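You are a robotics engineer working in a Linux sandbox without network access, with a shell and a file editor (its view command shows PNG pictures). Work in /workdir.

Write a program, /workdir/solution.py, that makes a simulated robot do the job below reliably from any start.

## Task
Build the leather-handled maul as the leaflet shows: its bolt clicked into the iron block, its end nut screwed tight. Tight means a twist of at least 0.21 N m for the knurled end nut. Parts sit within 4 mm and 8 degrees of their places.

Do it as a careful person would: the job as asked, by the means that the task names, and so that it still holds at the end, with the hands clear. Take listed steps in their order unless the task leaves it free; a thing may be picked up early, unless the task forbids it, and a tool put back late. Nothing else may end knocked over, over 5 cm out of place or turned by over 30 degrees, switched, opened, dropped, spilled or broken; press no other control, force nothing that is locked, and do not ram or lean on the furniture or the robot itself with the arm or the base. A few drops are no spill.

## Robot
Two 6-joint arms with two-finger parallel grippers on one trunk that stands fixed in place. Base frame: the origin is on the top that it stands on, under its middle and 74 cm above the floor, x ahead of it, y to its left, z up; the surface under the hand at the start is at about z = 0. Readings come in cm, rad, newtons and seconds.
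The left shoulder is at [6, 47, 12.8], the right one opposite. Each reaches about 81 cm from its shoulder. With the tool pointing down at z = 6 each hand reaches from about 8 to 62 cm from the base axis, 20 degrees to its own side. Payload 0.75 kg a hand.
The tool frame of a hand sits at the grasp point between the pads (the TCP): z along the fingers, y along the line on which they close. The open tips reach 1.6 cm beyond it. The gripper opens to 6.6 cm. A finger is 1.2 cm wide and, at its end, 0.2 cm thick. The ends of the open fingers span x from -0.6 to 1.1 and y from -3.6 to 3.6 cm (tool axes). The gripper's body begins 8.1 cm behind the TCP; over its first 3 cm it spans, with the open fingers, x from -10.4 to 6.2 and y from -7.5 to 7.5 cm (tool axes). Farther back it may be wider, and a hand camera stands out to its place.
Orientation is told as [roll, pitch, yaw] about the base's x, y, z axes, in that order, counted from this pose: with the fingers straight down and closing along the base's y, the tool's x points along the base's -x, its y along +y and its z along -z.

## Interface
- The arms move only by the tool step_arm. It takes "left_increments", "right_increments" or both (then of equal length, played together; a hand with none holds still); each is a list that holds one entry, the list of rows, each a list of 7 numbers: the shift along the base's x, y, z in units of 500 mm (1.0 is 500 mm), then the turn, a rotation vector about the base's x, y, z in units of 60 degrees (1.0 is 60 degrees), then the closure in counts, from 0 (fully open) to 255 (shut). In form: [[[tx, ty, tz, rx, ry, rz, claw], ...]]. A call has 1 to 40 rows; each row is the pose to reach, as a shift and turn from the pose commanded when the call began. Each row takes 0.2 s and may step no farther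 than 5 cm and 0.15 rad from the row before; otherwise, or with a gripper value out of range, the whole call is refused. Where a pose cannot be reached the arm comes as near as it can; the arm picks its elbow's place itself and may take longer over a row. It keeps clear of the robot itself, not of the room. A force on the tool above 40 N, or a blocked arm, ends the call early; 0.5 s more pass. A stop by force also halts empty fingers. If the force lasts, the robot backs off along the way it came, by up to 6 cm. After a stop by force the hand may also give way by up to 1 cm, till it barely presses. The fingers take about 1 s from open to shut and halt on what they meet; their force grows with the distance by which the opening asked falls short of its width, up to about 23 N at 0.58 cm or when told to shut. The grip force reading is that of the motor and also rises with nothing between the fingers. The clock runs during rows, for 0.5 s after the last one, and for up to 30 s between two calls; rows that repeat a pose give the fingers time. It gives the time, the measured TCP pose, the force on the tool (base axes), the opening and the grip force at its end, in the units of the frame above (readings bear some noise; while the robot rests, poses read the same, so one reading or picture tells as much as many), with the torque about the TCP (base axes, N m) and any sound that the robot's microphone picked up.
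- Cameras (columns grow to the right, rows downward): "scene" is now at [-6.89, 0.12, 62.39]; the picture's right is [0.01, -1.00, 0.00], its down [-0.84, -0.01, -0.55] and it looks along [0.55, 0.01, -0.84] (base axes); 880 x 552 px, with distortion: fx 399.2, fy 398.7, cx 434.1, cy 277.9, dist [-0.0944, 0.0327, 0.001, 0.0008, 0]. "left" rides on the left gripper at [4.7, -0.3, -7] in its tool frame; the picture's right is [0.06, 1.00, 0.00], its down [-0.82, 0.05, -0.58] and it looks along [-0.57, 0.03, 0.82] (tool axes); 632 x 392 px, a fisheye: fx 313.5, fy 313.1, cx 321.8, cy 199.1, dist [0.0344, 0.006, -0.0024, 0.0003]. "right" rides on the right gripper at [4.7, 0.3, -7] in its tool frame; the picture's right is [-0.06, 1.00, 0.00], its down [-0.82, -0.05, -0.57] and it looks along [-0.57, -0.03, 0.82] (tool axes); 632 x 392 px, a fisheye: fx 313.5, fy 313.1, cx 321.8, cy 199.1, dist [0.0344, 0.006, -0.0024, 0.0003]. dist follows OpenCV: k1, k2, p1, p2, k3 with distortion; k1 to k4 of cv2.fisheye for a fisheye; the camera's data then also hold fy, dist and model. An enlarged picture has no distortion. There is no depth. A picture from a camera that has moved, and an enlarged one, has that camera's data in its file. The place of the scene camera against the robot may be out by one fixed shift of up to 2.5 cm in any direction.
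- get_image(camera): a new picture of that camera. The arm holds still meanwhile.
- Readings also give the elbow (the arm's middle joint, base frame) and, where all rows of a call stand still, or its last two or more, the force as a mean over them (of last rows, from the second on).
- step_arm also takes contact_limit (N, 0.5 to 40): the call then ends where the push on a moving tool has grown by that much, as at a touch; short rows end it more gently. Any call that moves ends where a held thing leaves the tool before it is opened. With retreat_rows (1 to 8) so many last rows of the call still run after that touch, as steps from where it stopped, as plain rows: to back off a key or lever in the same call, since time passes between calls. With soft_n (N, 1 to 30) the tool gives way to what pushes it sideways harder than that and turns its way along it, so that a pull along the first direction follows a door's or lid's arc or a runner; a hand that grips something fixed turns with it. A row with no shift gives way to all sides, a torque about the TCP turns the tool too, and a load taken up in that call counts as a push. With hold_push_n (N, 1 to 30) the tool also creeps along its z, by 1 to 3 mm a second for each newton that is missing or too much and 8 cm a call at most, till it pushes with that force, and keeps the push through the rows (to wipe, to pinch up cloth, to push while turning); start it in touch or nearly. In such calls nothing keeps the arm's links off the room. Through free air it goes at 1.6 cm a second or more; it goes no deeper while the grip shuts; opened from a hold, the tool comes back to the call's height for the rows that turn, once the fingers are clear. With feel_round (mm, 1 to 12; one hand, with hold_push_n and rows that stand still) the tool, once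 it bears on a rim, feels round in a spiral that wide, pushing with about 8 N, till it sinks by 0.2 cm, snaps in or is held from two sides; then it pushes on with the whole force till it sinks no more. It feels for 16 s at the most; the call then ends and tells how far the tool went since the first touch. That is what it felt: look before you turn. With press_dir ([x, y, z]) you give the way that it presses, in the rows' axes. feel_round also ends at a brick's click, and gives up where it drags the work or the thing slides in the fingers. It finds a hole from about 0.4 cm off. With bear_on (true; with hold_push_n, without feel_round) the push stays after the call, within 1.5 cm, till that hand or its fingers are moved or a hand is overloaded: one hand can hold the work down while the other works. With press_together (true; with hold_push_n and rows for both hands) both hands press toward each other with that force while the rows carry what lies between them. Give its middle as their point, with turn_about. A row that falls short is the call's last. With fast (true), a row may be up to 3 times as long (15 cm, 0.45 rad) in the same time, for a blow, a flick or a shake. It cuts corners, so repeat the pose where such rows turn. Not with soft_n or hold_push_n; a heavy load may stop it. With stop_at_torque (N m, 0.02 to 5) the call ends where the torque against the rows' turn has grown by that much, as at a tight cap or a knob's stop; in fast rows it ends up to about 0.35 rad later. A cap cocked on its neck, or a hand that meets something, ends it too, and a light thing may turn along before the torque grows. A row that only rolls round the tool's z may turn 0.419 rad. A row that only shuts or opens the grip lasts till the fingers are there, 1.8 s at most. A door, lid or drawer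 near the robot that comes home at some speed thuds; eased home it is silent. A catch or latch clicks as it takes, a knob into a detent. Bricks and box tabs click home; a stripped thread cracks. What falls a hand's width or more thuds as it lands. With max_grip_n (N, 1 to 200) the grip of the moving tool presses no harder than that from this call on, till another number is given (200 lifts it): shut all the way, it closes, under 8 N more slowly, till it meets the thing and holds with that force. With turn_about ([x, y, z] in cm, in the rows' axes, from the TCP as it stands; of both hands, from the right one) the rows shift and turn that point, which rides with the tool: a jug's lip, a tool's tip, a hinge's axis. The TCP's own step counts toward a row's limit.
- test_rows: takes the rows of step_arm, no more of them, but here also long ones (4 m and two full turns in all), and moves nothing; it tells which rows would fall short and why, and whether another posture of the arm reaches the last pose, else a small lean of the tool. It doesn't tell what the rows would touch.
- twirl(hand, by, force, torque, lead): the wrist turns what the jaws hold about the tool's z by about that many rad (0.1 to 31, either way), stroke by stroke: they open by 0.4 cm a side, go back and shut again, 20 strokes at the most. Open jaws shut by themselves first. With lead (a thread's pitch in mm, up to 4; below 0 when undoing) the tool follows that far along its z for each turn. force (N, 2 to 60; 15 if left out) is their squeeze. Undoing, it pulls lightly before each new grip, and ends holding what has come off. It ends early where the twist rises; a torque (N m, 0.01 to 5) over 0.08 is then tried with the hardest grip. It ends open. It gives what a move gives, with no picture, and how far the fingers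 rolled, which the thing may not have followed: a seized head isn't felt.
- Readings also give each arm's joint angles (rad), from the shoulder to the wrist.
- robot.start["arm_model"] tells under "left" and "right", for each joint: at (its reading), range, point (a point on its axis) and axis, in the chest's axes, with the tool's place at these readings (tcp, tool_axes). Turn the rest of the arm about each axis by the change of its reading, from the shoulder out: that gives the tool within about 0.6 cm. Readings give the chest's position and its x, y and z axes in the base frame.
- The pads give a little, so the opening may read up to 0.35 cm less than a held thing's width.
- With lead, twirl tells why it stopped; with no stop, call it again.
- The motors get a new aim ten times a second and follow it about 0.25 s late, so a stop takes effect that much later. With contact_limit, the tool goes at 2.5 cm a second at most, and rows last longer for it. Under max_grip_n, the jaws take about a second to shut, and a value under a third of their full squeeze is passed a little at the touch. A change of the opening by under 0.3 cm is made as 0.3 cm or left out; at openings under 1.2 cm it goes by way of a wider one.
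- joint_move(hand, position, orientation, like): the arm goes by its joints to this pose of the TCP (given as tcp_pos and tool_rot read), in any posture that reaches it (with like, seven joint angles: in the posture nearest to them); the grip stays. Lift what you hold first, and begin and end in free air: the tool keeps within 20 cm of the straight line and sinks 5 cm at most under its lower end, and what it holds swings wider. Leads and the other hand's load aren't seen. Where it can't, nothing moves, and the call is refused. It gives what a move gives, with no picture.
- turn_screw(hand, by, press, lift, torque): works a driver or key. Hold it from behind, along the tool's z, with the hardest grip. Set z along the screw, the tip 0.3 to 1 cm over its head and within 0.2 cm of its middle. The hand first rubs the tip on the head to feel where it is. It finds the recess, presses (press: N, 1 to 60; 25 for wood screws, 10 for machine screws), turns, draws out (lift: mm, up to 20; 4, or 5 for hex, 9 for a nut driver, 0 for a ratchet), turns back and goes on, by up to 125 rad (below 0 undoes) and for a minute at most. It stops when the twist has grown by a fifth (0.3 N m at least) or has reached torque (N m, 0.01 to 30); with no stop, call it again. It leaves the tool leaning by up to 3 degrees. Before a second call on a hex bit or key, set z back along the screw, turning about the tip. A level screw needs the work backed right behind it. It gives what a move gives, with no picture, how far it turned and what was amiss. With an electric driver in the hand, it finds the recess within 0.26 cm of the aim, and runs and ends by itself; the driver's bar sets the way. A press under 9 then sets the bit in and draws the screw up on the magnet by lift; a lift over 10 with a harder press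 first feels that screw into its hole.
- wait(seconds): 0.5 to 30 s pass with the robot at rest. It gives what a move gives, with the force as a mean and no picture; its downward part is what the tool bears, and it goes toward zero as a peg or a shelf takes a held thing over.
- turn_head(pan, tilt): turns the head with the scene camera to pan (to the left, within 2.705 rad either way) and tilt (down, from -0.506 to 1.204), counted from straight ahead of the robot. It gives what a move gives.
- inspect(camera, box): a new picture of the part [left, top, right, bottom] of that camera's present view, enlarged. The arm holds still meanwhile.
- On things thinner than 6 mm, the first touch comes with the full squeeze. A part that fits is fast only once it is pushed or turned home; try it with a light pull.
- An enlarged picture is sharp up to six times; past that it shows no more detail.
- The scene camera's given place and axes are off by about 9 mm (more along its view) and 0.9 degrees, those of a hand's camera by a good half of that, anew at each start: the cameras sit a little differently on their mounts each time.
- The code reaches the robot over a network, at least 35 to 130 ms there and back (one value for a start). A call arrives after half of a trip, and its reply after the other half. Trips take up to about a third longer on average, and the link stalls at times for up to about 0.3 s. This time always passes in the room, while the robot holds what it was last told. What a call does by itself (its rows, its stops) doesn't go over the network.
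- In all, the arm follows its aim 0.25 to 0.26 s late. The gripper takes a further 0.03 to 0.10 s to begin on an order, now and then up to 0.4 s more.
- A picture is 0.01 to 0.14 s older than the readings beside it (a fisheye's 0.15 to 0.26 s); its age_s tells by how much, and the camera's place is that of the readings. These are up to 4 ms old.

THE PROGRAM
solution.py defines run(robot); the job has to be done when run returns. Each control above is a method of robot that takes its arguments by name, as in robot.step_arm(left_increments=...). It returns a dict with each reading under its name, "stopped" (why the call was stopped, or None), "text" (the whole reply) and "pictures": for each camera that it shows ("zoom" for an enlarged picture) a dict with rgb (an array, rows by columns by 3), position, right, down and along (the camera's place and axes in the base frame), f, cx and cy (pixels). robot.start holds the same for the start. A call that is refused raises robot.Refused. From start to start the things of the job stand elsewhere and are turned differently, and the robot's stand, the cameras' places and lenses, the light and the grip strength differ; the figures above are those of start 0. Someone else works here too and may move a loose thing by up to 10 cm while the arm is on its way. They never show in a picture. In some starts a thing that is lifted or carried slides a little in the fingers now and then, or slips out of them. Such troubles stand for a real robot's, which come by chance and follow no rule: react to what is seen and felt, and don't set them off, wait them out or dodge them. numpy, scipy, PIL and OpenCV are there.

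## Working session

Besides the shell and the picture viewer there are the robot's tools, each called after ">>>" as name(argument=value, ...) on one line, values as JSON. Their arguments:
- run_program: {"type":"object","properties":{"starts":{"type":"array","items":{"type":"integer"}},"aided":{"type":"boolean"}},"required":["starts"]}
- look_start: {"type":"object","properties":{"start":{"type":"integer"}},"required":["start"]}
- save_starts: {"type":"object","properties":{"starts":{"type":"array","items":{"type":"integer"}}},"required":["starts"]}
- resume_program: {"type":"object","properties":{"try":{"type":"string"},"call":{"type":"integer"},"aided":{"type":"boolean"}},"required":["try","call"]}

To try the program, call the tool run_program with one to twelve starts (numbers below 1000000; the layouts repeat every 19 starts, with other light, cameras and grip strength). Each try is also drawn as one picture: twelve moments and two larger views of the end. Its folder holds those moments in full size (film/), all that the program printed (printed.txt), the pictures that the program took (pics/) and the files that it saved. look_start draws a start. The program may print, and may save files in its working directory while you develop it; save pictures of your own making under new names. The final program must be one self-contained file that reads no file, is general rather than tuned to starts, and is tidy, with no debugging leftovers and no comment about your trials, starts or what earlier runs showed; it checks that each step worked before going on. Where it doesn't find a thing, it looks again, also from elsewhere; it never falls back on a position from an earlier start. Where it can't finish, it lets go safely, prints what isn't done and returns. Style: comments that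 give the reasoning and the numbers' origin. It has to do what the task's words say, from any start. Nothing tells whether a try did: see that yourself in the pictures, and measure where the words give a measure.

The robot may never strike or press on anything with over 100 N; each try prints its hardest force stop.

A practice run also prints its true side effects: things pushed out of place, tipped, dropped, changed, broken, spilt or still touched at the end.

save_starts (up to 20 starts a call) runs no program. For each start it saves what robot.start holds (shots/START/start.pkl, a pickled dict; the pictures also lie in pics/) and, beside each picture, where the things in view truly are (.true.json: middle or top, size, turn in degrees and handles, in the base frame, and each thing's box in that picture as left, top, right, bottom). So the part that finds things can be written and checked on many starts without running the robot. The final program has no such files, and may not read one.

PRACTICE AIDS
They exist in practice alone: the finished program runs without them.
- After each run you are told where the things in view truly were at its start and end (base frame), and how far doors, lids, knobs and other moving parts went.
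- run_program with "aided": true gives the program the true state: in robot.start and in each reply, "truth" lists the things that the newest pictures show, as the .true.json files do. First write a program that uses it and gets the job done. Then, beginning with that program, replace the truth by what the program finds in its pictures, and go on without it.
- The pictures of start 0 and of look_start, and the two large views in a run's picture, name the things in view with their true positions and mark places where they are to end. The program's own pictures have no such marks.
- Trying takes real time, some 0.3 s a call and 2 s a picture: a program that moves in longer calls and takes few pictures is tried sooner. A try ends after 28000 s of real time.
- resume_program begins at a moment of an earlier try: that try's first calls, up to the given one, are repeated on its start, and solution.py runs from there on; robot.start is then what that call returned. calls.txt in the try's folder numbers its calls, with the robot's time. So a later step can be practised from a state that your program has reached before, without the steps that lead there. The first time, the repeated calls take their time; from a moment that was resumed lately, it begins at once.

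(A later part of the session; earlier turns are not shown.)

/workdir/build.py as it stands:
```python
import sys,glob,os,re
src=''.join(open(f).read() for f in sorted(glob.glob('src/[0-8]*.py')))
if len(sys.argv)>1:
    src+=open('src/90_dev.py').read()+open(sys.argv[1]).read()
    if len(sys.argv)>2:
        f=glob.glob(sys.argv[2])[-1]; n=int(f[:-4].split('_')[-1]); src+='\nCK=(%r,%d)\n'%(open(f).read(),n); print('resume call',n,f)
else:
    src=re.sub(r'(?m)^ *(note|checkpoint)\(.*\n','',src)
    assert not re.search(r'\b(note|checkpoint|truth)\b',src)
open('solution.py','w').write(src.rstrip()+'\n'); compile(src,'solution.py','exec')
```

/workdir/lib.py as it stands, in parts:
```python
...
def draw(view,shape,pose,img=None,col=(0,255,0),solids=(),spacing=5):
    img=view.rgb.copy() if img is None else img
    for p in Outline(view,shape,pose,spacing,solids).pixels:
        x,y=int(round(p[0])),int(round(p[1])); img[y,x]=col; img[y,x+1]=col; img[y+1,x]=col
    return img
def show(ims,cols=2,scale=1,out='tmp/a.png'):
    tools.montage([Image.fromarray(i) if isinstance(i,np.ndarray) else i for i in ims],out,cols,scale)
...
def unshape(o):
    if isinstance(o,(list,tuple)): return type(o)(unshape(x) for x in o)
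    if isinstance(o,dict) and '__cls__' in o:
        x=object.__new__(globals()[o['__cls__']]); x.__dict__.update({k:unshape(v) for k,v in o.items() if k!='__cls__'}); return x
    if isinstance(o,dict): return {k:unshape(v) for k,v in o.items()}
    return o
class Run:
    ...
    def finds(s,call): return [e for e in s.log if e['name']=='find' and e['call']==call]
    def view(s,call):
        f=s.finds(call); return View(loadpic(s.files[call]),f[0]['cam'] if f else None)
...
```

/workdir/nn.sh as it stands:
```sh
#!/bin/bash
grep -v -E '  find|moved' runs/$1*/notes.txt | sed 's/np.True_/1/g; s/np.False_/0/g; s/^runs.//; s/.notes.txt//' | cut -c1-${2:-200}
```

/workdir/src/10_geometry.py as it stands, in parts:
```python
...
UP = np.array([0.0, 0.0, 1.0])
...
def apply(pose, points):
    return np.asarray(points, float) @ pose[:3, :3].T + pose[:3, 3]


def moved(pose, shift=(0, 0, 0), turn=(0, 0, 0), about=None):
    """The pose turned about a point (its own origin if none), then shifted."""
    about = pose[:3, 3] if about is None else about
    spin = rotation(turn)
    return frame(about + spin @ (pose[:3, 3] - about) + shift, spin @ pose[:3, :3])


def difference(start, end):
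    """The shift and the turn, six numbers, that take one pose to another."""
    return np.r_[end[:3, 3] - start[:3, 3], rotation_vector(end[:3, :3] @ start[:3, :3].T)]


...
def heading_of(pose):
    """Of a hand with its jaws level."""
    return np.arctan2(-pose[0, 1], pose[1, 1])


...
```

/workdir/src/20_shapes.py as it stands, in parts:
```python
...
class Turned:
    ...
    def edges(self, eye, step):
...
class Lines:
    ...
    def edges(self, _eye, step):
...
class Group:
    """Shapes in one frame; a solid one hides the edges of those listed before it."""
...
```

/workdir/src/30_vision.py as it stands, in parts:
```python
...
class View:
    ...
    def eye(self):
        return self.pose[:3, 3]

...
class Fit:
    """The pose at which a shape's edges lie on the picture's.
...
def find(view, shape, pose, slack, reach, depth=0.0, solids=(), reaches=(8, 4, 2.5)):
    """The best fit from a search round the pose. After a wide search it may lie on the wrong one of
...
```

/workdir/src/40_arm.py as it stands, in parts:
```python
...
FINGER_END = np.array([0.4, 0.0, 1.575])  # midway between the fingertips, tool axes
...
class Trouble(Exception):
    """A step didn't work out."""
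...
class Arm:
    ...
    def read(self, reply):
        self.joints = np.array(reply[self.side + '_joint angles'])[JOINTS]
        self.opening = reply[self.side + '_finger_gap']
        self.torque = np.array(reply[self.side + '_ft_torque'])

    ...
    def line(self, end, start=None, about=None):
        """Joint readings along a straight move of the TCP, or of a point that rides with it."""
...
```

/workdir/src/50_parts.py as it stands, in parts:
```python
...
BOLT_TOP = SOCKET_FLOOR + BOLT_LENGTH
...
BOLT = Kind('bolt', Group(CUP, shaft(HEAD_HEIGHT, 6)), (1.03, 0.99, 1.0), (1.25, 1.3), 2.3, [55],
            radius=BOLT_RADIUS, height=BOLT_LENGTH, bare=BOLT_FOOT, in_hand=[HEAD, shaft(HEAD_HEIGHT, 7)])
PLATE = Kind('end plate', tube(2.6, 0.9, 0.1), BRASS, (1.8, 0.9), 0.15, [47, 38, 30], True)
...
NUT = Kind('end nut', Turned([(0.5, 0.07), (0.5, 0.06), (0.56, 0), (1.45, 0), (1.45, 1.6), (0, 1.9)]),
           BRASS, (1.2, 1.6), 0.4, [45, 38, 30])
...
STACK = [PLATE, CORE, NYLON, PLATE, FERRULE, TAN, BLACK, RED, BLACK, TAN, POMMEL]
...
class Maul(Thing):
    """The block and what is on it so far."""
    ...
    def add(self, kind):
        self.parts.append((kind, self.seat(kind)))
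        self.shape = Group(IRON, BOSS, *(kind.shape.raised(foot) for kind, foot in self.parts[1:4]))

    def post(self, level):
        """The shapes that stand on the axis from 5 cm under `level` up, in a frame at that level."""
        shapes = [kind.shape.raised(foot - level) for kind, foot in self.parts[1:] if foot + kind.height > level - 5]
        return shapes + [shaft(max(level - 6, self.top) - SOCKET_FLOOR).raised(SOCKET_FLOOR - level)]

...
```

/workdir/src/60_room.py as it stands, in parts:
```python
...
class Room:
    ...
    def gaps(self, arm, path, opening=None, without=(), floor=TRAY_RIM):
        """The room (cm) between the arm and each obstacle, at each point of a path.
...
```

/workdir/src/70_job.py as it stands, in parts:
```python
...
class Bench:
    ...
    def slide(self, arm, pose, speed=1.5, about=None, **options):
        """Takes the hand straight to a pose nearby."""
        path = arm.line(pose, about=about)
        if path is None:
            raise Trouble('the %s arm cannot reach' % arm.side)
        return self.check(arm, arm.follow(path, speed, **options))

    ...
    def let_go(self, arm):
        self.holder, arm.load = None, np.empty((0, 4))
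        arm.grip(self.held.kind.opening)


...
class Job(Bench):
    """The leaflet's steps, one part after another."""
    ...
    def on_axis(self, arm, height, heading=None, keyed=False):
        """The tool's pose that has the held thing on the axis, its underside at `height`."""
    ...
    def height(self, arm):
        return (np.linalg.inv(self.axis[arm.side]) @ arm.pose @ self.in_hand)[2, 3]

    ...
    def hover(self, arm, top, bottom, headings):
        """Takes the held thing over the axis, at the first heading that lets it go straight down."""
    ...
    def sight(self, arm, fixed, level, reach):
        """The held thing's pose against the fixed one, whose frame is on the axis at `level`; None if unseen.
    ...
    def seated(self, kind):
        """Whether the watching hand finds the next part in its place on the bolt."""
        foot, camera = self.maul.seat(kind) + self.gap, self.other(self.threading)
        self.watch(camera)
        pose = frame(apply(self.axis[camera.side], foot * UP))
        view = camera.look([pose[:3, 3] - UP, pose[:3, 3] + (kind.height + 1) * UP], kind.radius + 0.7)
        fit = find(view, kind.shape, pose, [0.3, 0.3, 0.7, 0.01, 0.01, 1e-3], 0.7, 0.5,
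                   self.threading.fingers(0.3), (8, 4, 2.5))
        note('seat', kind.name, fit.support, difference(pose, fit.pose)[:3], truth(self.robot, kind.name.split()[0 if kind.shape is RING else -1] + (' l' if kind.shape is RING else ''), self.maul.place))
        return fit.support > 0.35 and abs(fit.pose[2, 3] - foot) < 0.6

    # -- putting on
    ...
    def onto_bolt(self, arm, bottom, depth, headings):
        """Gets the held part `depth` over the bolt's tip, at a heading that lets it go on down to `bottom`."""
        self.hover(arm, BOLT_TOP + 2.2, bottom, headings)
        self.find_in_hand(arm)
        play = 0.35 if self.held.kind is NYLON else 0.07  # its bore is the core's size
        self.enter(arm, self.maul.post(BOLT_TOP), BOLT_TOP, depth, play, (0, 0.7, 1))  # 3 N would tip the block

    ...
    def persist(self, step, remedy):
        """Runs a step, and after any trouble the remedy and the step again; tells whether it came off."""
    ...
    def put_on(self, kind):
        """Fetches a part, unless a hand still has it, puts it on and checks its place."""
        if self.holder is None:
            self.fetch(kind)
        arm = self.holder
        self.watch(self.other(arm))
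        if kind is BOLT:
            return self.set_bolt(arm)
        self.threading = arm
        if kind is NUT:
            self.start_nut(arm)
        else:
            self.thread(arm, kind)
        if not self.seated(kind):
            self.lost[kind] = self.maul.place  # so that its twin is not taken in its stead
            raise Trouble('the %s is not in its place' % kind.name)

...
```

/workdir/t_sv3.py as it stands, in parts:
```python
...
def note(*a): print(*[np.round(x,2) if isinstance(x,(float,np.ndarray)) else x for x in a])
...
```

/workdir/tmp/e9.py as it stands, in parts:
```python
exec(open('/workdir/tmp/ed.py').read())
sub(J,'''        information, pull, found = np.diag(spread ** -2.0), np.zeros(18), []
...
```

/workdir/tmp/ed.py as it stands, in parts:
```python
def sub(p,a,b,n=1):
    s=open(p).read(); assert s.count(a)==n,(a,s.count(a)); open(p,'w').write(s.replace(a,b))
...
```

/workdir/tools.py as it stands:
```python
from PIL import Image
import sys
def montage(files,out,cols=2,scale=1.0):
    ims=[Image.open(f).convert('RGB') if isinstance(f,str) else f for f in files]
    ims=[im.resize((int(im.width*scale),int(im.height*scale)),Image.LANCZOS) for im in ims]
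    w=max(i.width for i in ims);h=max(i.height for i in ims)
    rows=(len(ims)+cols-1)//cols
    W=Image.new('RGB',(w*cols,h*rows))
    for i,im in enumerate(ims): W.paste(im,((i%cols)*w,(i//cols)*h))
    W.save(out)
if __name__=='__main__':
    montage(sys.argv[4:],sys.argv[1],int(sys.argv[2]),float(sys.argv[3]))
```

```bash
cd /workdir && cat lib.py; cat tmp/ed.py; sed -n 1,181p src/50_parts.py; grep -n "def look" -A22 src/40_arm.py; ls runs/042_start116/pics | head -5; ls runs/042_start116/pics | wc -l
```

```text
import pickle,time,glob,json,sys
from PIL import Image
import tools
exec(compile(''.join(open(f).read() for f in sorted(glob.glob('/workdir/src/[1-8]*.py'))),'solution_src','exec'))
np.set_printoptions(precision=2,suppress=True,linewidth=200)
def draw(view,shape,pose,img=None,col=(0,255,0),solids=(),spacing=5):
    img=view.rgb.copy() if img is None else img
    for p in Outline(view,shape,pose,spacing,solids).pixels:
        x,y=int(round(p[0])),int(round(p[1])); img[y,x]=col; img[y,x+1]=col; img[y+1,x]=col
    return img
def show(ims,cols=2,scale=1,out='tmp/a.png'):
    tools.montage([Image.fromarray(i) if isinstance(i,np.ndarray) else i for i in ims],out,cols,scale)
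def loadpic(f):
    j=json.load(open(f[:-4]+'.json')); j['rgb']=np.array(Image.open(f).convert('RGB')); return j
class Fake: pass
def unshape(o):
    if isinstance(o,(list,tuple)): return type(o)(unshape(x) for x in o)
    if isinstance(o,dict) and '__cls__' in o:
        x=object.__new__(globals()[o['__cls__']]); x.__dict__.update({k:unshape(v) for k,v in o.items() if k!='__cls__'}); return x
    if isinstance(o,dict): return {k:unshape(v) for k,v in o.items()}
    return o
class Run:
    def __init__(s,name):
        s.dir=sorted(glob.glob(f'/workdir/runs/{name}*'))[0]; s.log=pickle.load(open(s.dir+'/log.pkl','rb'))
        calls=[e['call'] for e in s.log if e['name'] in('get_image','inspect')]
        files=sorted(glob.glob(s.dir+'/pics/*.png'),key=lambda f:int(f.split('/')[-1].split('_')[0]))
        s.files=dict(zip(calls,files[len(files)-len(calls):]))
    def finds(s,call): return [e for e in s.log if e['name']=='find' and e['call']==call]
    def view(s,call):
        f=s.finds(call); return View(loadpic(s.files[call]),f[0]['cam'] if f else None)
    def overlay(s,call,gamma=.75,prior=False):
        v=s.view(call); img=(255*(v.rgb/255.)**gamma).astype(np.uint8)
        for e,c in zip(s.finds(call),[(0,255,0),(0,255,255),(255,0,255),(255,255,0)]*5):
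            shape,pose,a,k=unshape(e['args']); solids=k.get('solids',a[3] if len(a)>3 else ())
            if prior: draw(v,shape,pose,img,(255,0,0),solids,9)
            draw(v,shape,e['pose'],img,c,solids,7)
        return img
import io,base64,zlib
def load_job(f):
    class U(pickle.Unpickler):
        def persistent_load(s, i):
            if i == 'robot': return None
            if i[:4] == 'cls:': return globals()[i[4:]]
            return next(v for v in globals().values() if isinstance(v, Kind) and v.name == i[5:])
    return U(io.BytesIO(zlib.decompress(base64.b64decode(open(f).read())))).load()
def note(*a): pass
def checkpoint(*a): pass
def sub(p,a,b,n=1):
    s=open(p).read(); assert s.count(a)==n,(a,s.count(a)); open(p,'w').write(s.replace(a,b))
J='/workdir/src/70_job.py'; R='/workdir/src/60_room.py'; P='/workdir/src/50_parts.py'; S='/workdir/src/55_survey.py'; A='/workdir/src/40_arm.py'; V='/workdir/src/30_vision.py'; G='/workdir/src/10_geometry.py'; H='/workdir/src/20_shapes.py'
def between(p,a,b,new):
    s=open(p).read(); i=s.index(a); j=s.index(b,i); open(p,'w').write(s[:i]+new+s[j:])
# --------------------------------------------------------------------- parts
# Sizes as measured in enlarged pictures; each frame sits in the middle of the underside.

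TRAY_FLOOR = 0.4
TRAY_RIM = 1.7
BOSS_TOP, SOCKET_FLOOR = 3.5, 2.2
BOLT_LENGTH, BOLT_RADIUS, HEAD_HEIGHT = 20.5, 0.5, 1.3
BOLT_TOP = SOCKET_FLOOR + BOLT_LENGTH
STACK_FOOT = 3.6  # the first plate's underside
PITCH, LEAD_IN = 0.15, 0.2  # of the thread, and how far the nut slips on before that takes
TIGHT = 0.21  # N m, as the task asks


def disc(radius, bottom, top):
    return Turned([(0, bottom), (radius, bottom), (radius, top), (0, top)])


def shaft(bottom, top=BOLT_LENGTH):
    """The bolt between two heights. Its last 2.7 cm are threaded, which makes it a little thinner."""
    thread = BOLT_LENGTH - 2.7
    profile = [(BOLT_RADIUS, z) for z in (bottom, min(top, thread)) if bottom < thread]
    if top > thread:
        profile += [(0.46, max(bottom, thread)), (0.46, top - 0.2), (0.48, top - 0.12), (0.38, top), (0, top)]
    return Turned(profile)


IRON = Turned([(0, 0), (5.9, 0), (6.2, 0.3), (6.2, 1.9), (5.9, SOCKET_FLOOR), (0, SOCKET_FLOOR)])
BOSS = disc(1.8, SOCKET_FLOOR, BOSS_TOP)
SOCKET_FLATS = 1.76
HEAD = Prism(1.7, HEAD_HEIGHT)
BOLT_FOOT = Turned([(0, 0), (0.92, 0), (0.92, HEAD_HEIGHT), (BOLT_RADIUS, HEAD_HEIGHT), (BOLT_RADIUS, 7)])
WHOLE_BOLT = Group(BOLT_FOOT, shaft(BOLT_FOOT.height))
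CUP = Turned([(0, 0), (1.4, 0), (1.4, 1.3), (1.1, 1.3), (1.1, 1.29)])  # on the tray; the bolt stands in it


class Kind:
    """A kind of part: its shape, its colour, and how a hand takes it.

    `colour` is red over green, green over blue, and green over a tray's, on
    the circle `face` (radius, height) of its top.
    `hold` is the height of the fingertips' lowest corner over its underside.
    `tilts` are the leans of the hand (degrees), the best first. The bolt has
    to pass in front of the hand, and clears its housing from 55 degrees on;
    flat parts allow no such lean, or the hand's camera would meet the tray.
    """

    def __init__(self, name, shape, colour, face, hold, tilts, reversible=False,
                 radius=None, height=None, bare=None, in_hand=None):
        self.name, self.shape, self.colour, self.face = name, shape, colour, face
        self.hold, self.tilts = hold, np.radians(tilts)
        self.radius = shape.radius if radius is None else radius
        self.height = shape.height if height is None else height
        self.bare = shape if bare is None else bare  # as it looks out of its holder
        self.in_hand = [shape] if in_hand is None else in_hand  # what the hand's camera sees of it, from below up
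        self.reversible = reversible  # the same either way up
        self.opening = min(FULL_OPENING, 2 * self.radius + 1.8)  # of the fingers that go round it

    def ground(self, pose):
        """The height of its lowest point."""
        return apply(pose, self.bare.corners())[:, 2].min()


BRASS = 1.47, 2.05, 1.0
RING = tube(1.7, 1.6, 0.04, grooves=(0.4, 0.8, 1.2))
BLOCK = Kind('iron block', Group(IRON, BOSS), (0.94, 0.95, 1.0), (4.5, 2.2), 0, [],
             radius=6.2, height=BOSS_TOP, bare=IRON)
BOLT = Kind('bolt', Group(CUP, shaft(HEAD_HEIGHT, 6)), (1.03, 0.99, 1.0), (1.25, 1.3), 2.3, [55],
            radius=BOLT_RADIUS, height=BOLT_LENGTH, bare=BOLT_FOOT, in_hand=[HEAD, shaft(HEAD_HEIGHT, 7)])
PLATE = Kind('end plate', tube(2.6, 0.9, 0.1), BRASS, (1.8, 0.9), 0.15, [47, 38, 30], True)
CORE = Kind('core weight', tube(1.55, 5.4, 0.2), (1.19, 1.02, 1.2), (1.0, 5.4), 2.0, [55], True)
NYLON = Kind('nylon head', tube(2.8, 5.6, 0.2, bore=1.6), (1.07, 1.08, 2.9), (2.1, 5.6), 2.0, [55], True)
FERRULE = Kind('ferrule', bored([(2.2, 0), (2.2, 0.6), (1.7, 1.5)]), (1.1, 1.03, 1.35), (1.2, 1.5), 0.12, [45, 38, 30])
TAN = Kind('tan ring', RING, (1.39, 1.77, 1.7), (1.2, 1.6), 0.35, [45, 38, 30], True)
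BLACK = Kind('black ring', RING, (1.18, 1.05, 0.48), (1.2, 1.6), 0.35, [45, 38, 30], True)
RED = Kind('red ring', RING, (3.5, 1.1, 0.46), (1.2, 1.6), 0.35, [45, 38, 30], True)
POMMEL = Kind('pommel', bored([(1.7, 0), (2, 0.4), (2, 1.2), (1.9, 1.3)]), BRASS, (1.3, 1.3), 0.35, [45, 38, 30])
NUT = Kind('end nut', Turned([(0.5, 0.07), (0.5, 0.06), (0.56, 0), (1.45, 0), (1.45, 1.6), (0, 1.9)]),
           BRASS, (1.2, 1.6), 0.4, [45, 38, 30])

# The leaflet's steps 3 to 13, from the block up.
STACK = [PLATE, CORE, NYLON, PLATE, FERRULE, TAN, BLACK, RED, BLACK, TAN, POMMEL]
KINDS = [BLOCK, BOLT, *STACK, NUT]


class Thing:
    """A part where it was last seen. One that is not `standing` as it was laid out may lie any way."""

    def __init__(self, kind, pose, standing=True):
        self.kind, self.pose, self.standing = kind, pose, standing
        self.shape = kind.shape if standing else kind.bare
        self.floor = pose[2, 3]  # the height of what it stands on

    @property
    def place(self):
        return self.pose[:3, 3]

    @property
    def middle(self):
        return apply(self.pose, self.kind.bare.height / 2 * UP)

    def pillars(self):
        """Upright cylinders (middle, radius, top) that hold it."""
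        radius, height = self.kind.radius, self.kind.height
        if self.standing:
            return [(self.place[:2], radius, self.place[2] + height)]
        axis = apply(self.pose, np.outer(np.linspace(0, height, int(height / 2) + 2), UP))
        return [(point[:2], radius, point[2] + radius * np.sin(lean_of(self.pose))) for point in axis]

    def gap_to(self, other):
        return min(np.linalg.norm(a - b) - r - s for a, r, _ in self.pillars() for b, s, _ in other.pillars())

    def overlaps(self, other):
        """Whether the two cannot both be there. The bolt counts with its cup; a fallen part may lie on the block."""
        radii = [BOSS.radius if one.kind is BLOCK and not two.standing else max(one.kind.radius, 1.4)
                 for one, two in ((self, other), (other, self))]
        return np.linalg.norm((self.middle - other.middle)[:2]) < sum(radii) - 0.3

    def points(self):
        """Corners of a box round its lowest 6 cm, to aim a camera at."""
        r, h = max(self.kind.radius, 1.4), min(self.kind.height, 6)
        return apply(self.pose, [(x, y, z) for x, y in ((r, 0), (0, r), (-r, 0), (0, -r)) for z in (0, h)])

    def reversed(self):
        """The same part, its other end taken for the underside."""
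        return Thing(self.kind, self.pose @ frame(self.kind.height * UP, FINGERS_DOWN), False)

    def grasp(self, heading, tilt):
        """The tool's pose for taking it; the heading and the lean are in the part's own frame.

        The jaws close in toward their tips, so they touch a little beyond
        the part's axis; that is where the tips' corner goes.
        """
        axes, hold = hand_axes(heading, tilt), self.kind.hold * UP
        if self.kind is BOLT:  # a hand that leans more holds it higher, to keep its camera off the table
            hold += 4 * (tilt - BOLT.tilts[0]) * UP
        ahead = (0.1 + 0.07 * self.kind.radius) * np.array([np.cos(heading), np.sin(heading), 0])
        grasp = self.pose @ frame(hold + ahead - axes @ TIP_CORNER, axes)
        if self.standing:
            return grasp
        # What rolls comes to rest against a rim, so the tips stay over that if they can.
        lowest = max(min(TRAY_RIM + 0.1, apply(self.pose, hold)[2] - 0.3), self.kind.ground(self.pose) + 0.12)
        tips = np.vstack([finger_corners(2 * self.kind.radius, side, [0]) for side in (1, -1)])
        return moved(grasp, max(0, lowest - apply(grasp, tips)[:, 2].min()) * UP)


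class Maul(Thing):
    """The block and what is on it so far."""

    def __init__(self, pose):
        super().__init__(BLOCK, pose)
        self.parts = []  # the kind of each, and the height of its underside

    @property
    def top(self):
        """Of the stack on the bolt."""
        return max([STACK_FOOT] + [foot + kind.height for kind, foot in self.parts[1:]])

    def seat(self, kind):
        """The height of the next part's underside. The nylon head goes over the core, down to the same plate."""
        return SOCKET_FLOOR if kind is BOLT else self.parts[-1][1] if kind is NYLON else self.top

    def add(self, kind):
        self.parts.append((kind, self.seat(kind)))
        self.shape = Group(IRON, BOSS, *(kind.shape.raised(foot) for kind, foot in self.parts[1:4]))

    def post(self, level):
        """The shapes that stand on the axis from 5 cm under `level` up, in a frame at that level."""
        shapes = [kind.shape.raised(foot - level) for kind, foot in self.parts[1:] if foot + kind.height > level - 5]
        return shapes + [shaft(max(level - 6, self.top) - SOCKET_FLOOR).raised(SOCKET_FLOOR - level)]

    def pillars(self):
        """The iron counts 5 mm lower than it is, so that fingertips may come down to a part that lies on it."""
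        stack = [(kind.radius, foot + kind.height) for kind, foot in self.parts]
        return [(self.place[:2], *size) for size in [(IRON.radius, IRON.height - 0.5), (BOSS.radius, BOSS_TOP), *stack]]

    def hides(self, eye, place):
        """Whether a place lies behind what is on the block, or within 1 cm of that."""
        solids = [(disc(radius, 0, top).corners() + (*middle, 0), 1.0) for middle, radius, top in self.pillars()[1:]]
        return hidden_by(solids, eye, place[None])[0]


264:    def look(self, points, margin):
265-        """An enlarged view of the points and `margin` cm around them."""
266-        self.wide.pose = self.pose @ self.mount
267-        pixels = self.wide.project(points)
268-        size = np.array(self.wide.rgb.shape[1::-1])
269-        if not self.wide.inside(pixels.mean(0), -20):
270-            raise Trouble('the %s camera does not face what it is to look at' % self.side)
271-        pad = margin * self.wide.focal[0] / np.linalg.norm(np.mean(points, 0) - self.wide.eye)
272-        low, high = np.maximum(pixels.min(0) - pad, 0), np.minimum(pixels.max(0) + pad, size)
273-        half = np.clip((high - low).max() / 2, size[0] / 12, size[1] / 2 - 1)  # sharp up to six times
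274-        middle = np.clip((low + high) / 2, half, size - half)
275-        box = [int(v) for v in (*(middle - half), *(middle + half))]
276-        return View(self.robot.inspect(camera=self.side, box=box)['pictures']['zoom'], self.wide.pose)
277-
278-    def find_mount(self, picture):
279-        """Places the camera on the hand by the fingers in its picture."""
280-        fit = find(View(picture, self.mount), finger_edges(self.opening), np.eye(4),
281-                   [0.4] * 3 + [0.008] * 3, reach=1.4, depth=2.5, reaches=(10, 6, 4, 2.5))
282-        note('mount', self.side, fit.support, fit.pose[:3, 3])
283-        if fit.support > 0.7:
284-            self.mount, self.mounted = np.linalg.inv(fit.pose) @ self.mount, True
285-
286-
000_left.json
000_left.png
000_right.json
000_right.png
000_scene.json
384
```

```bash
cd /workdir && ./nn.sh 042_start117 200 | grep -B6 -A4 'BLOCKED' | cut -c1-190 | head -70
```

```text
[277] miss [-0.08 -0.14 -0.06]
[278] took tan ring [36. 45.] gap 3.25 squeeze 32.5
[281] in hand 0.79 0.79 1 [ 0.06 -0.04 -0.05] [ 0.18 -0.2  -0.02]
[283] sight [0.79 0.52 0.78 0.6 ] rel [-0.3  -0.18  2.09] lean [-0.2  0.1] yaw 26.5 hand [1.17 0.01 1.75] post [15.08  2.78 22.66]
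[286] sight [0.77 0.53 0.75 0.49] rel [-0.07 -0.02  0.63] lean [0.1 0.4] yaw 26.4 hand [1.16 0.01 1.77] post [15.13  2.86 22.72]
[289] sight [0.79 0.47 0.72 0.61] rel [ 0.21 -0.09 -0.22] lean [ 0.2 -0.8] yaw 26.5 hand [1.18 0.01 1.75] post [15.13  2.85 22.72]
[289] BLOCKED
[292] sight [0.79 0.49 0.75 0.6 ] rel [ 0.06 -0.06 -0.27] lean [-1. -0.] yaw 26.7 hand [1.19 0.01 1.74] post [15.07  2.91 22.72]
[292] BLOCKED
[295] sight [0.77 0.5  0.75 0.58] rel [ 0.03 -0.03 -0.37] lean [-0.6  0.5] yaw 26.4 hand [1.19 0.01 1.74] post [15.13  2.88 22.7 ]
[295] BLOCKED
[298] sight [0.75 0.51 0.73 0.63] rel [ 0.03  0.01 -1.04] lean [ 0.5 -0. ] yaw 26.4 hand [1.18 0.01 1.75] post [15.16  2.86 22.73]
[299] lowered 0.02 3.25
[302] seat tan ring 0.55 [ 0.12 -0.14 -0.2 ] []
[302] CHECKPOINT left06 robot t 516.5 real 1132.16
--
[379] miss [ 0.   -0.    0.02]
[380] took tan ring [24. 45.] gap 3.25 squeeze 32.7
[383] in hand 0.78 0.78 1 [-0.08 -0.08  0.09] [0.27 0.22 0.03]
[385] sight [0.77 0.59 0.78 0.6 ] rel [-0.15 -0.04  2.68] lean [-0.2 -0.2] yaw -21.2 hand [1.33 0.01 1.53] post [14.83  2.79 22.66]
[388] sight [0.76 0.52 0.72 0.46] rel [-0.04 -0.01  0.54] lean [-0.4  0.3] yaw -21.5 hand [1.33 0.01 1.52] post [14.87  2.81 22.66]
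[391] sight [0.77 0.52 0.71 0.54] rel [ 0.05 -0.33 -0.05] lean [-1.   1.3] yaw -21.2 hand [1.33 0.01 1.53] post [14.85  2.81 22.68]
[391] BLOCKED
[394] sight [0.77 0.54 0.73 0.55] rel [ 0.05 -0.33 -0.06] lean [-0.7  0.8] yaw -20.9 hand [1.33 0.01 1.52] post [14.88  2.75 22.67]
[394] BLOCKED
[397] sight [0.78 0.53 0.74 0.54] rel [ 0.08 -0.31 -0.1 ] lean [-0.9  0.8] yaw -20.8 hand [1.33 0.01 1.52] post [14.86  2.79 22.65]
[397] BLOCKED
[400] sight [0.77 0.54 0.74 0.54] rel [ 0.08 -0.3  -0.08] lean [-0.7  1. ] yaw -20.7 hand [1.33 0.01 1.52] post [14.88  2.77 22.66]
[400] BLOCKED
[403] sight [0.77 0.56 0.72 0.54] rel [ 0.17 -0.24  0.86] lean [-0.3  0.7] yaw -20.2 hand [1.33 0.01 1.51] post [14.79  2.83 22.65]
[406] sight [0.75 0.53 0.73 0.48] rel [0.04 0.07 0.48] lean [-0.   0.6] yaw -20.5 hand [1.33 0.01 1.52] post [14.85  2.76 22.65]
[409] sight [0.41 0.54 0.44 0.58] rel [-0.01 -0.05 -0.86] lean [ 0.4 -1.1] yaw -22.3 hand [ 1.35 -0.02  1.31] post [14.84  2.64 22.72]
[410] lowered 0.1 3.22
--
[419] took pommel [ 4. 45.] gap 3.92 squeeze 33.2
[422] in hand 0.78 0.78 1 [-0.01 -0.1   0.07] [ 0.32 -0.27  0.07]
[424] sight [0.78 0.57 0.68 0.6 ] rel [-0.38 -0.25  2.14] lean [0.8 0.5] yaw -1.3 hand [1.31 0.01 1.64] post [14.74  2.75 22.55]
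[427] sight [0.79 0.53 0.64 0.63] rel [ 0.07 -0.08  0.55] lean [-0.1  0.6] yaw -1.1 hand [1.31 0.01 1.63] post [14.77  2.76 22.62]
[430] sight [0.78 0.53 0.64 0.64] rel [-0.02 -0.04  0.49] lean [ 0. -0.] yaw -1.1 hand [1.3  0.01 1.65] post [14.79  2.79 22.66]
[433] sight [0.29 0.56 0.49 0.65] rel [-0.25 -0.1  -0.92] lean [ 0.6 -2.3] yaw -1.3 hand [ 1.47 -0.33  1.59] post [14.79  2.73 22.59]
[433] BLOCKED
[436] sight [0.77 0.55 0.65 0.67] rel [ 0.06 -0.03 -0.95] lean [ 2.1 -1. ] yaw -1.7 hand [1.36 0.   1.56] post [14.81  2.75 22.63]
[437] lowered -0.05 3.92
[440] seat pommel 0.65 [ 0.01  0.06 -0.05] []
[440] CHECKPOINT left01 robot t 719.5 real 1823.97
```

```bash
cd /workdir && cat > tmp/falseseat.py <<'E'
import sys,re,collections; sys.path.insert(0,'/workdir')
from lib import *
D=collections.defaultdict(list)
order=[*STACK,NUT]
feet=[3.6,4.5,4.5,10.1,11.0,12.5,14.1,15.7,17.3,18.9,20.5,22.5]
t0=time.time()
for d in sorted(glob.glob('/workdir/runs/042*')+glob.glob('/workdir/runs/029*')+glob.glob('/workdir/runs/026*'))[int(sys.argv[1])::2]:
    if time.time()-t0>200: break
    try: R=Run(d.split('/')[-1])
    except Exception as e: print(d,e); continue
    for l in open(d+'/notes.txt'):
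        m=re.match(r'\[(\d+)\] seat ([a-z ]+) ([\d.]+)',l)
        if not m or float(m.group(3))<0.45: continue
        call=int(m.group(1)); fs=R.finds(call)
        if not fs: continue
        shape,pose,a,k=unshape(fs[0]['args'])
        idx=[i for i,(kk,f) in enumerate(zip(order,feet)) if kk.name==m.group(2) and abs(f-pose[2,3])<0.75]
        if not idx or idx[0]>=11: continue
        i=idx[0]+1; kind=order[i]
        p=moved(pose,(feet[i]-feet[i-1])*UP); view=R.view(call)
        fit=find(view,kind.shape,p,*a,**k)
        dd=difference(p,fit.pose)[:3]
        D[kind.name].append((fit.support,np.hypot(*dd[:2]),dd[2]))
for k,v in D.items():
    v=np.array(v); ok=abs(v[:,2])<0.6
    print('%-12s'%k,len(v),'all',np.percentile(v[:,0],[50,90,100]),'within z',ok.sum(),np.sort(v[ok,0])[-5:])
E
(timeout 400 python3 tmp/falseseat.py 0 > tmp/fs0.txt 2>&1 &) ; timeout 400 python3 tmp/falseseat.py 1; sleep 5; cat tmp/fs0.txt
```

```text
core weight  12 all [0.12 0.15 0.16] within z 9 [0.11 0.13 0.14 0.14 0.15]
nylon head   11 all [0.21 0.24 0.24] within z 2 [0.11 0.16]
end plate    11 all [0.23 0.28 0.31] within z 10 [0.23 0.23 0.24 0.28 0.31]
ferrule      11 all [0.13 0.16 0.19] within z 11 [0.13 0.14 0.15 0.16 0.19]
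tan ring     22 all [0.22 0.28 0.29] within z 21 [0.24 0.26 0.26 0.28 0.29]
black ring   22 all [0.23 0.29 0.38] within z 9 [0.17 0.22 0.24 0.24 0.25]
red ring     11 all [0.22 0.25 0.32] within z 4 [0.14 0.15 0.16 0.25]
pommel       11 all [0.3  0.34 0.38] within z 11 [0.3  0.31 0.33 0.34 0.38]
end nut      11 all [0.22 0.54 0.59] within z 9 [0.22 0.24 0.34 0.54 0.59]
core weight  12 all [0.13 0.14 0.16] within z 12 [0.13 0.14 0.14 0.14 0.16]
nylon head   12 all [0.22 0.24 0.25] within z 0 []
end plate    12 all [0.23 0.3  0.32] within z 11 [0.24 0.25 0.26 0.3  0.32]
ferrule      12 all [0.14 0.18 0.2 ] within z 11 [0.15 0.16 0.17 0.18 0.2 ]
tan ring     24 all [0.22 0.27 0.3 ] within z 18 [0.22 0.24 0.24 0.25 0.28]
black ring   24 all [0.22 0.29 0.35] within z 8 [0.2  0.21 0.22 0.23 0.24]
red ring     12 all [0.21 0.23 0.24] within z 6 [0.2  0.21 0.23 0.23 0.24]
pommel       12 all [0.29 0.32 0.41] within z 12 [0.31 0.31 0.32 0.32 0.41]
end nut      11 all [0.14 0.52 0.62] within z 9 [0.25 0.31 0.37 0.52 0.62]
```

```bash
cd /workdir && cat > tmp/falseseat2.py <<'E'
import sys,re,collections; sys.path.insert(0,'/workdir')
from lib import *
ims=[]
for d in sorted(glob.glob('/workdir/runs/042*')+glob.glob('/workdir/runs/029*')+glob.glob('/workdir/runs/026*')):
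    R=Run(d.split('/')[-1])
    for l in open(d+'/notes.txt'):
        m=re.match(r'\[(\d+)\] seat pommel ([\d.]+)',l)
        if not m or float(m.group(2))<0.45: continue
        call=int(m.group(1)); fs=R.finds(call)
        shape,pose,a,k=unshape(fs[0]['args'])
        p=moved(pose,2.0*UP); view=R.view(call)
        fit=find(view,NUT.shape,p,*a,**k)
        if fit.support>0.33:
            print(d,call,fit.support,difference(p,fit.pose)[:3])
            ims.append(draw(view,NUT.shape,fit.pose,solids=a[3]))
show(ims[:6],3,0.6)
E
python3 tmp/falseseat2.py
```

```text
/workdir/runs/026_start54 325 0.37146798700934824 [-0.56 -1.04  0.2 ]
/workdir/runs/026_start57 355 0.5441827471649165 [-0.79 -1.34  0.22]
/workdir/runs/026_start58 402 0.6241296156816689 [-0.51 -1.45  0.54]
/workdir/runs/026_start59 371 0.3407869395860125 [-0.74  0.24  0.23]
/workdir/runs/029_start54 562 0.39655027976693347 [-0.76  0.96 -0.7 ]
/workdir/runs/029_start63 475 0.5183651439066624 [-0.5  -0.31  0.26]
/workdir/runs/042_start115 360 0.5883861395833543 [-0.09 -0.86  0.48]
```

View /workdir/tmp/a.png

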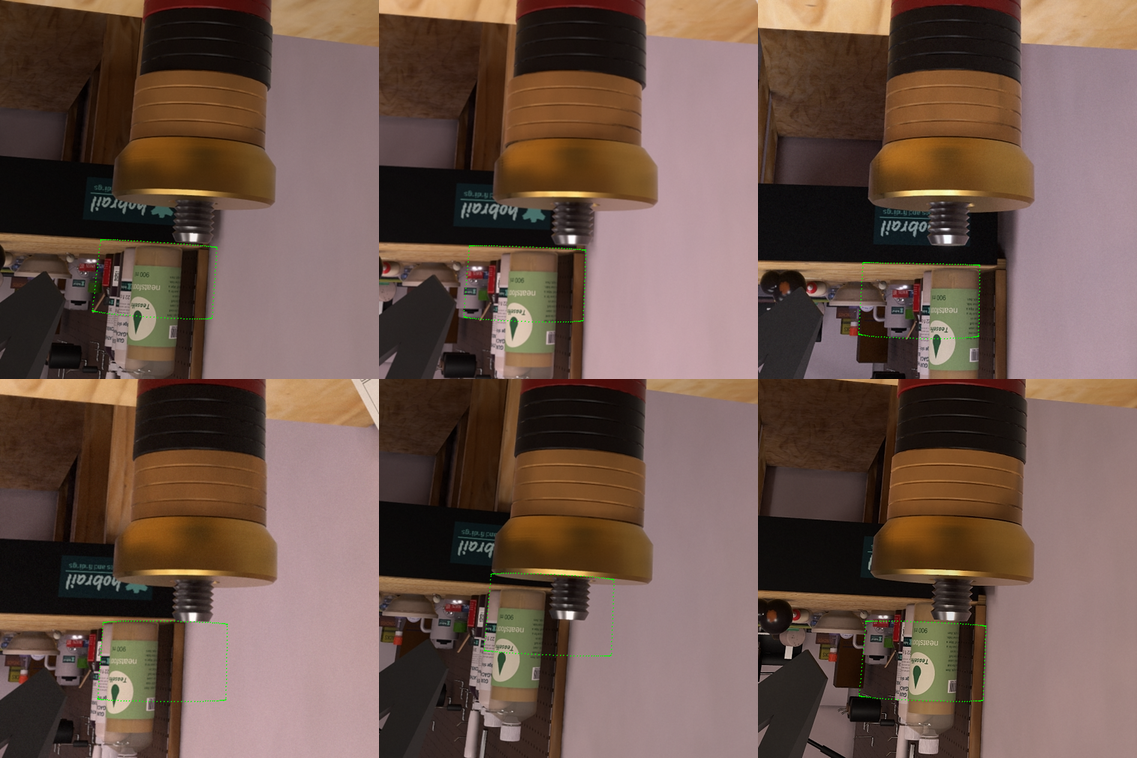

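```bash
cd /workdir && sed -n '/^class Fit/,$p' src/30_vision.py; sed -n '/^class Group/,/^class\|^def/p' src/20_shapes.py; cat > tmp/falseseat3.py <<'E'
import sys,re,collections; sys.path.insert(0,'/workdir')
from lib import *
out=[]
order=[*STACK,NUT]
feet=[3.6,4.5,4.5,10.1,11.0,12.5,14.1,15.7,17.3,18.9,20.5,22.5]
def test(view,i,pose,a):
    m=Maul(np.eye(4))
    for k in [BOLT]+order[:i]: m.add(k)
    kind=order[i]; foot=pose[2,3]
    old=find(view,kind.shape,pose,*a)
    both=find(view,Group(*m.post(foot)[:-1],kind.shape),pose,*a)
    t=Fit(view,kind.shape,both.pose,[0.05]*3+[0.005,0.005,1e-3],a[3],[4,2.5])
    return [old.support,difference(pose,old.pose)[2],both.support,*difference(pose,both.pose)[:3],t.support,*difference(both.pose,t.pose)[:3]]
t0=time.time()
for d in sorted(sum([glob.glob('/workdir/runs/%s*'%r) for r in ('042','029','026','023')],[]))[::-1][int(sys.argv[1])::2]:
    if time.time()-t0>420: break
    try: R=Run(d.split('/')[-1])
    except Exception as e: print(d,e); continue
    for l in open(d+'/notes.txt'):
        m=re.match(r'\[(\d+)\] seat ([a-z ]+) ([\d.]+)',l)
        if not m: continue
        call=int(m.group(1)); fs=R.finds(call)
        if not fs: continue
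        shape,pose,a,k=unshape(fs[0]['args'])
        idx=[i for i,(kk,f) in enumerate(zip(order,feet)) if kk.name==m.group(2) and abs(f-pose[2,3])<0.75]
        if not idx: continue
        i=idx[0]; view=R.view(call); true=float(m.group(3))>0.45
        out.append((d,call,i,true,test(view,i,pose,a)))
        if true and i<11: out.append((d,call,i+1,False,test(view,i+1,moved(pose,(feet[i+1]-feet[i])*UP),a)))
pickle.dump(out,open('/workdir/tmp/fs%s.pkl'%sys.argv[1],'wb'))
E
(timeout 560 python3 tmp/falseseat3.py 0 > tmp/fs0.txt 2>&1 &) ; timeout 560 python3 tmp/falseseat3.py 1; sleep 15; cat tmp/fs0.txt; cat > tmp/fsr.py <<'E'
import pickle,numpy as np
np.set_printoptions(precision=2,suppress=True,linewidth=200)
o=pickle.load(open('/workdir/tmp/fs0.pkl','rb'))+pickle.load(open('/workdir/tmp/fs1.pkl','rb'))
for i in range(12):
    T=np.array([e[4] for e in o if e[2]==i and e[3]]); F=np.array([e[4] for e in o if e[2]==i and not e[3]]).reshape(-1,10)
    print(i,len(T),len(F),'old T',np.sort(T[:,0])[:2],'F',np.sort(F[abs(F[:,1])<.6,0])[-2:],'new T',np.sort(T[:,6])[:3],'F',np.sort(F[:,6])[-3:],'z',np.percentile(T[:,5],[0,100]))
E
python3 tmp/fsr.py
```

```text
class Fit:
    """The pose at which a shape's edges lie on the picture's.

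    `slack` is how far the given pose may be out (a shift and a turn: six
    numbers, or a covariance). `support` is the share of the edges that the
    picture bears out: 0.5 to 0.8 for the right thing, about 0.3 by chance.
    `evidence` is their length beyond that chance, `covariance` what remains
    uncertain. `reaches` are the pixels within which each round looks for edges.
    """

    def __init__(self, view, shape, pose, slack, solids=(), reaches=(8, 4, 2.5)):
        prior = np.linalg.inv(np.diag(np.square(slack)) if np.ndim(slack) == 1 else slack)
        self.pose, self.support, self.evidence, self.covariance = pose, 0.0, 0.0, np.linalg.inv(prior)
        for reach in reaches:
            outline = Outline(view, shape, self.pose, 4, solids)
            if len(outline.points) < 8:
                self.support = self.evidence = 0.0
                return
            offsets, strengths = outline.edges_near(reach)
            sensitivity = outline.sensitivity(self.pose[:3, 3])
            pull, step = prior @ difference(self.pose, pose), np.zeros(6)
            for width in np.repeat([reach / 2.5, reach / 3.5], 4):
                # Each point leans on the edges near it; one with none near counts for nothing.
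                weights = strengths * np.exp(-0.5 * ((offsets - (sensitivity @ step)[:, None]) / width) ** 2)
                total = weights.sum(1)
                target = (weights * offsets).sum(1) / (total + 1e-9)
                weighted = sensitivity.T * total / (total + 0.25) / (6 * width ** 2)  # 6: neighbours err together
                information = weighted @ sensitivity + prior
                step = np.linalg.solve(information, weighted @ target + pull)
            left = offsets - (sensitivity @ step)[:, None]
            borne_out = (strengths * np.exp(-0.5 * (left / max(width, 1.0)) ** 2)).max(1)
            self.support, self.evidence = borne_out.mean(), (borne_out - 0.3) @ outline.lengths
            self.pose, self.covariance = moved(self.pose, step[:3], step[3:]), np.linalg.inv(information)


def find(view, shape, pose, slack, reach, depth=0.0, solids=(), reaches=(8, 4, 2.5)):
    """The best fit from a search round the pose. After a wide search it may lie on the wrong one of
    two close edges, so a weak fit is followed by a fine search."""
    fits = [Fit(view, shape, start, slack, solids, reaches)
            for start in search(view, shape, pose, reach, depth, solids)]
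    best = max(fits, key=lambda fit: fit.support)
    if 0.25 < best.support < 0.6 and reach > 0.5:
        fits += [Fit(view, shape, start, slack, solids, reaches[1:])
                 for start in search(view, shape, best.pose, 0.35, min(depth, 1.0), solids)]
    return max(fits, key=lambda fit: fit.support)


class Group:
    """Shapes in one frame; a solid one hides the edges of those listed before it."""

    def __init__(self, *shapes):
        self.shapes = shapes

    def edges(self, eye, step):
        points, tangents = np.empty((0, 3)), np.empty((0, 3))
        for shape in self.shapes:
            if not isinstance(shape, Lines):
                shown = ~hidden_by([(shape.corners(), -0.01)], eye, points)
                points, tangents = points[shown], tangents[shown]
            new = shape.edges(eye, step)
            points, tangents = np.vstack([points, new[0]]), np.vstack([tangents, new[1]])
        return points, tangents


def bored(outside, bore=0.53, grooves=()):
0 34 0 old T [0.72 0.73] F [] new T [0.72 0.73 0.73] F [] z [-0.24  0.04]
1 32 35 old T [0.66 0.66] F [0.15 0.16] new T [0.25 0.27 0.27] F [0.12 0.13 0.13] z [-0.31  0.15]
2 32 33 old T [0.63 0.71] F [0.11 0.16] new T [0.63 0.71 0.72] F [0.22 0.22 0.23] z [-0.56  0.14]
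3 32 32 old T [0.67 0.68] F [0.31 0.32] new T [0.66 0.68 0.68] F [0.2  0.2  0.21] z [-0.18  0.1 ]
4 31 33 old T [0.48 0.48] F [0.19 0.2 ] new T [0.12 0.13 0.15] F [0.11 0.11 0.12] z [-0.32  0.12]
5 31 31 old T [0.51 0.53] F [0.21 0.23] new T [0.08 0.1  0.11] F [0.16 0.17 0.18] z [-0.41  0.4 ]
6 31 31 old T [0.55 0.57] F [0.23 0.25] new T [0.16 0.17 0.21] F [0.07 0.09 0.16] z [-0.32  0.28]
7 31 31 old T [0.6  0.63] F [0.24 0.25] new T [0.16 0.16 0.16] F [0.09 0.15 0.17] z [-0.56  0.04]
8 31 31 old T [0.57 0.59] F [0.24 0.25] new T [0.16 0.2  0.23] F [0.12 0.17 0.2 ] z [-0.44  0.11]
9 31 31 old T [0.59 0.61] F [0.28 0.29] new T [0.49 0.5  0.52] F [0.17 0.19 0.25] z [-0.18  0.4 ]
10 29 33 old T [0.57 0.61] F [0.38 0.41] new T [0.27 0.34 0.35] F [0.28 0.3  0.34] z [-0.22  0.07]
11 31 29 old T [0.69 0.71] F [0.62 0.64] new T [0.14 0.26 0.28] F [0.24 0.26 0.26] z [-0.15  0.09]
```

```bash
cd /workdir && cat > tmp/e10.py <<'E'
exec(open('/workdir/tmp/ed.py').read())
sub(J,'''        return fit.support > 0.35 and abs(fit.pose[2, 3] - foot) < 0.6
''','''        # The rim of the part below bears out up to 0.4 of a missing one; the shiny ferrule shows 0.5 of its edges.
        return fit.support > 0.45 and abs(fit.pose[2, 3] - foot) < 0.6
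''')
sub(J,'''        self.threading = arm
        if kind is NUT:
''','''        if kind is NUT:
''')
sub(J,'''        self.hover(arm, BOLT_TOP + 2.2, bottom, headings)
''','''        self.hover(arm, BOLT_TOP + 2.2, bottom, headings)
        self.threading = arm
''')
E
python3 tmp/e10.py && cat > xi.py <<'E'
def experiment(robot):
    job = Job(robot)
    rng = np.random.default_rng(int(abs(robot.start['left_tcp_pos'][0]) * 1000) + 3)
    enter = Job.enter; done = []
    def dropping(self, arm, fixed, level, *a, **k):
        if self.held.kind is PLATE and not done:
            done.append(1)
            self.sight(arm, fixed, level, 0.8)
            angle = heading_of(arm.pose) + np.pi + rng.uniform(-2.2, 2.2)
            way = np.array([np.cos(angle), np.sin(angle), 0])
            if rng.random() < 0.35:
                self.slide(arm, moved(self.on_axis(arm, level + 0.5), 0.7 * way), 0.5); note('FROM TIP')
            else:
                self.slide(arm, moved(self.on_axis(arm, level + 2.5), 4.4 * way), 1.0)
                for z in (5, 8, 12, 16, 20):
                    pose = moved(self.on_axis(arm, z), 4.4 * way)
                    if arm.line(pose) is not None and self.room.gaps(arm, arm.line(pose), floor=0).min() > 0.2:
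                        self.slide(arm, pose, 1.5); break
                note('BESIDE', self.height(arm))
            self.let_go(arm); robot.wait(seconds=2)
            self.lost[PLATE] = apply(arm.pose, FINGER_END)
            raise Trouble('DROPPED')
        return enter(self, arm, fixed, level, *a, **k)
    Job.enter = dropping
    job.persist(job.wake, job.get_clear); job.persist(job.prepare, job.recover)
    while len(job.to_do) > 11 and job.persist(job.fit_next, job.recover): pass
    if len(job.to_do) > 11: print('FAILED', len(job.to_do)); job.persist(job.get_clear, job.get_clear)
    job.persist(job.put_away, job.get_clear)
E
python3 build.py xi.py; sed -n '/def gaps/,/def allows/p' src/60_room.py
```

```text
    def gaps(self, arm, path, opening=None, without=(), floor=TRAY_RIM):
        """The room (cm) between the arm and each obstacle, at each point of a path.

        The fingers and their load may go down to `floor`.
        The last column is the robot's own body, from which it keeps away by
        itself: it would stop short. Its sizes are those that test_rows shows.
        """
        path = np.atleast_2d(path)
        centres, radii = arm.balls(path, opening)
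        low = (radii == 0) | (np.arange(len(radii)) >= len(radii) - len(arm.load))
        gaps = [centres[..., 2] - np.where(low, floor, TRAY_RIM),  # the table
                to_pillar(centres, (0, 0), 5.5, 3)]  # the foot of the head's mast
        for thing in self.things:
            if thing not in without:
                gaps += [to_pillar(centres, *pillar) for pillar in thing.pillars()]
        if self.clear_to:
            gaps.append(self.clear_to + 0.3 * centres[..., 2] - centres[..., 0])
        for other in self.arms.values():
            if other is not arm:
                others, sizes = other.balls(other.joints)
                others, sizes = others[0, sizes > 0], sizes[sizes > 0]
                gaps.append((np.linalg.norm(centres[:, :, None] - others, axis=3) - sizes).min(2))
        as_read = arm.balls(path - arm.offsets, opening)[0]
        elbows = apply_each(arm.links(path)[:, 1], arm.points[2])[:, None]
        # The arm's foot, the box behind that, and the upper arm.
        own = np.min([to_pillar(as_read, arm.shoulder[:2], 11.2, 7.9),
                      to_pillar(as_read, arm.shoulder[:2] - (14.5, 0), 7.1, 7.9),
                      to_line(as_read, arm.shoulder, 0.25 * arm.shoulder + 0.75 * elbows) - 4.8], axis=0)
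        own[:, :6] = np.inf  # these are no obstacles to the forearm, whose balls come first
        mast = to_line(as_read, np.array([5.7, 0, 0]), np.array([-14.7, 0, 50])) - 0.6
        gaps.append(np.minimum(own, mast))
        return (np.array(gaps) - radii).min(2).T

    def allows(self, arm, pose, margin):
```

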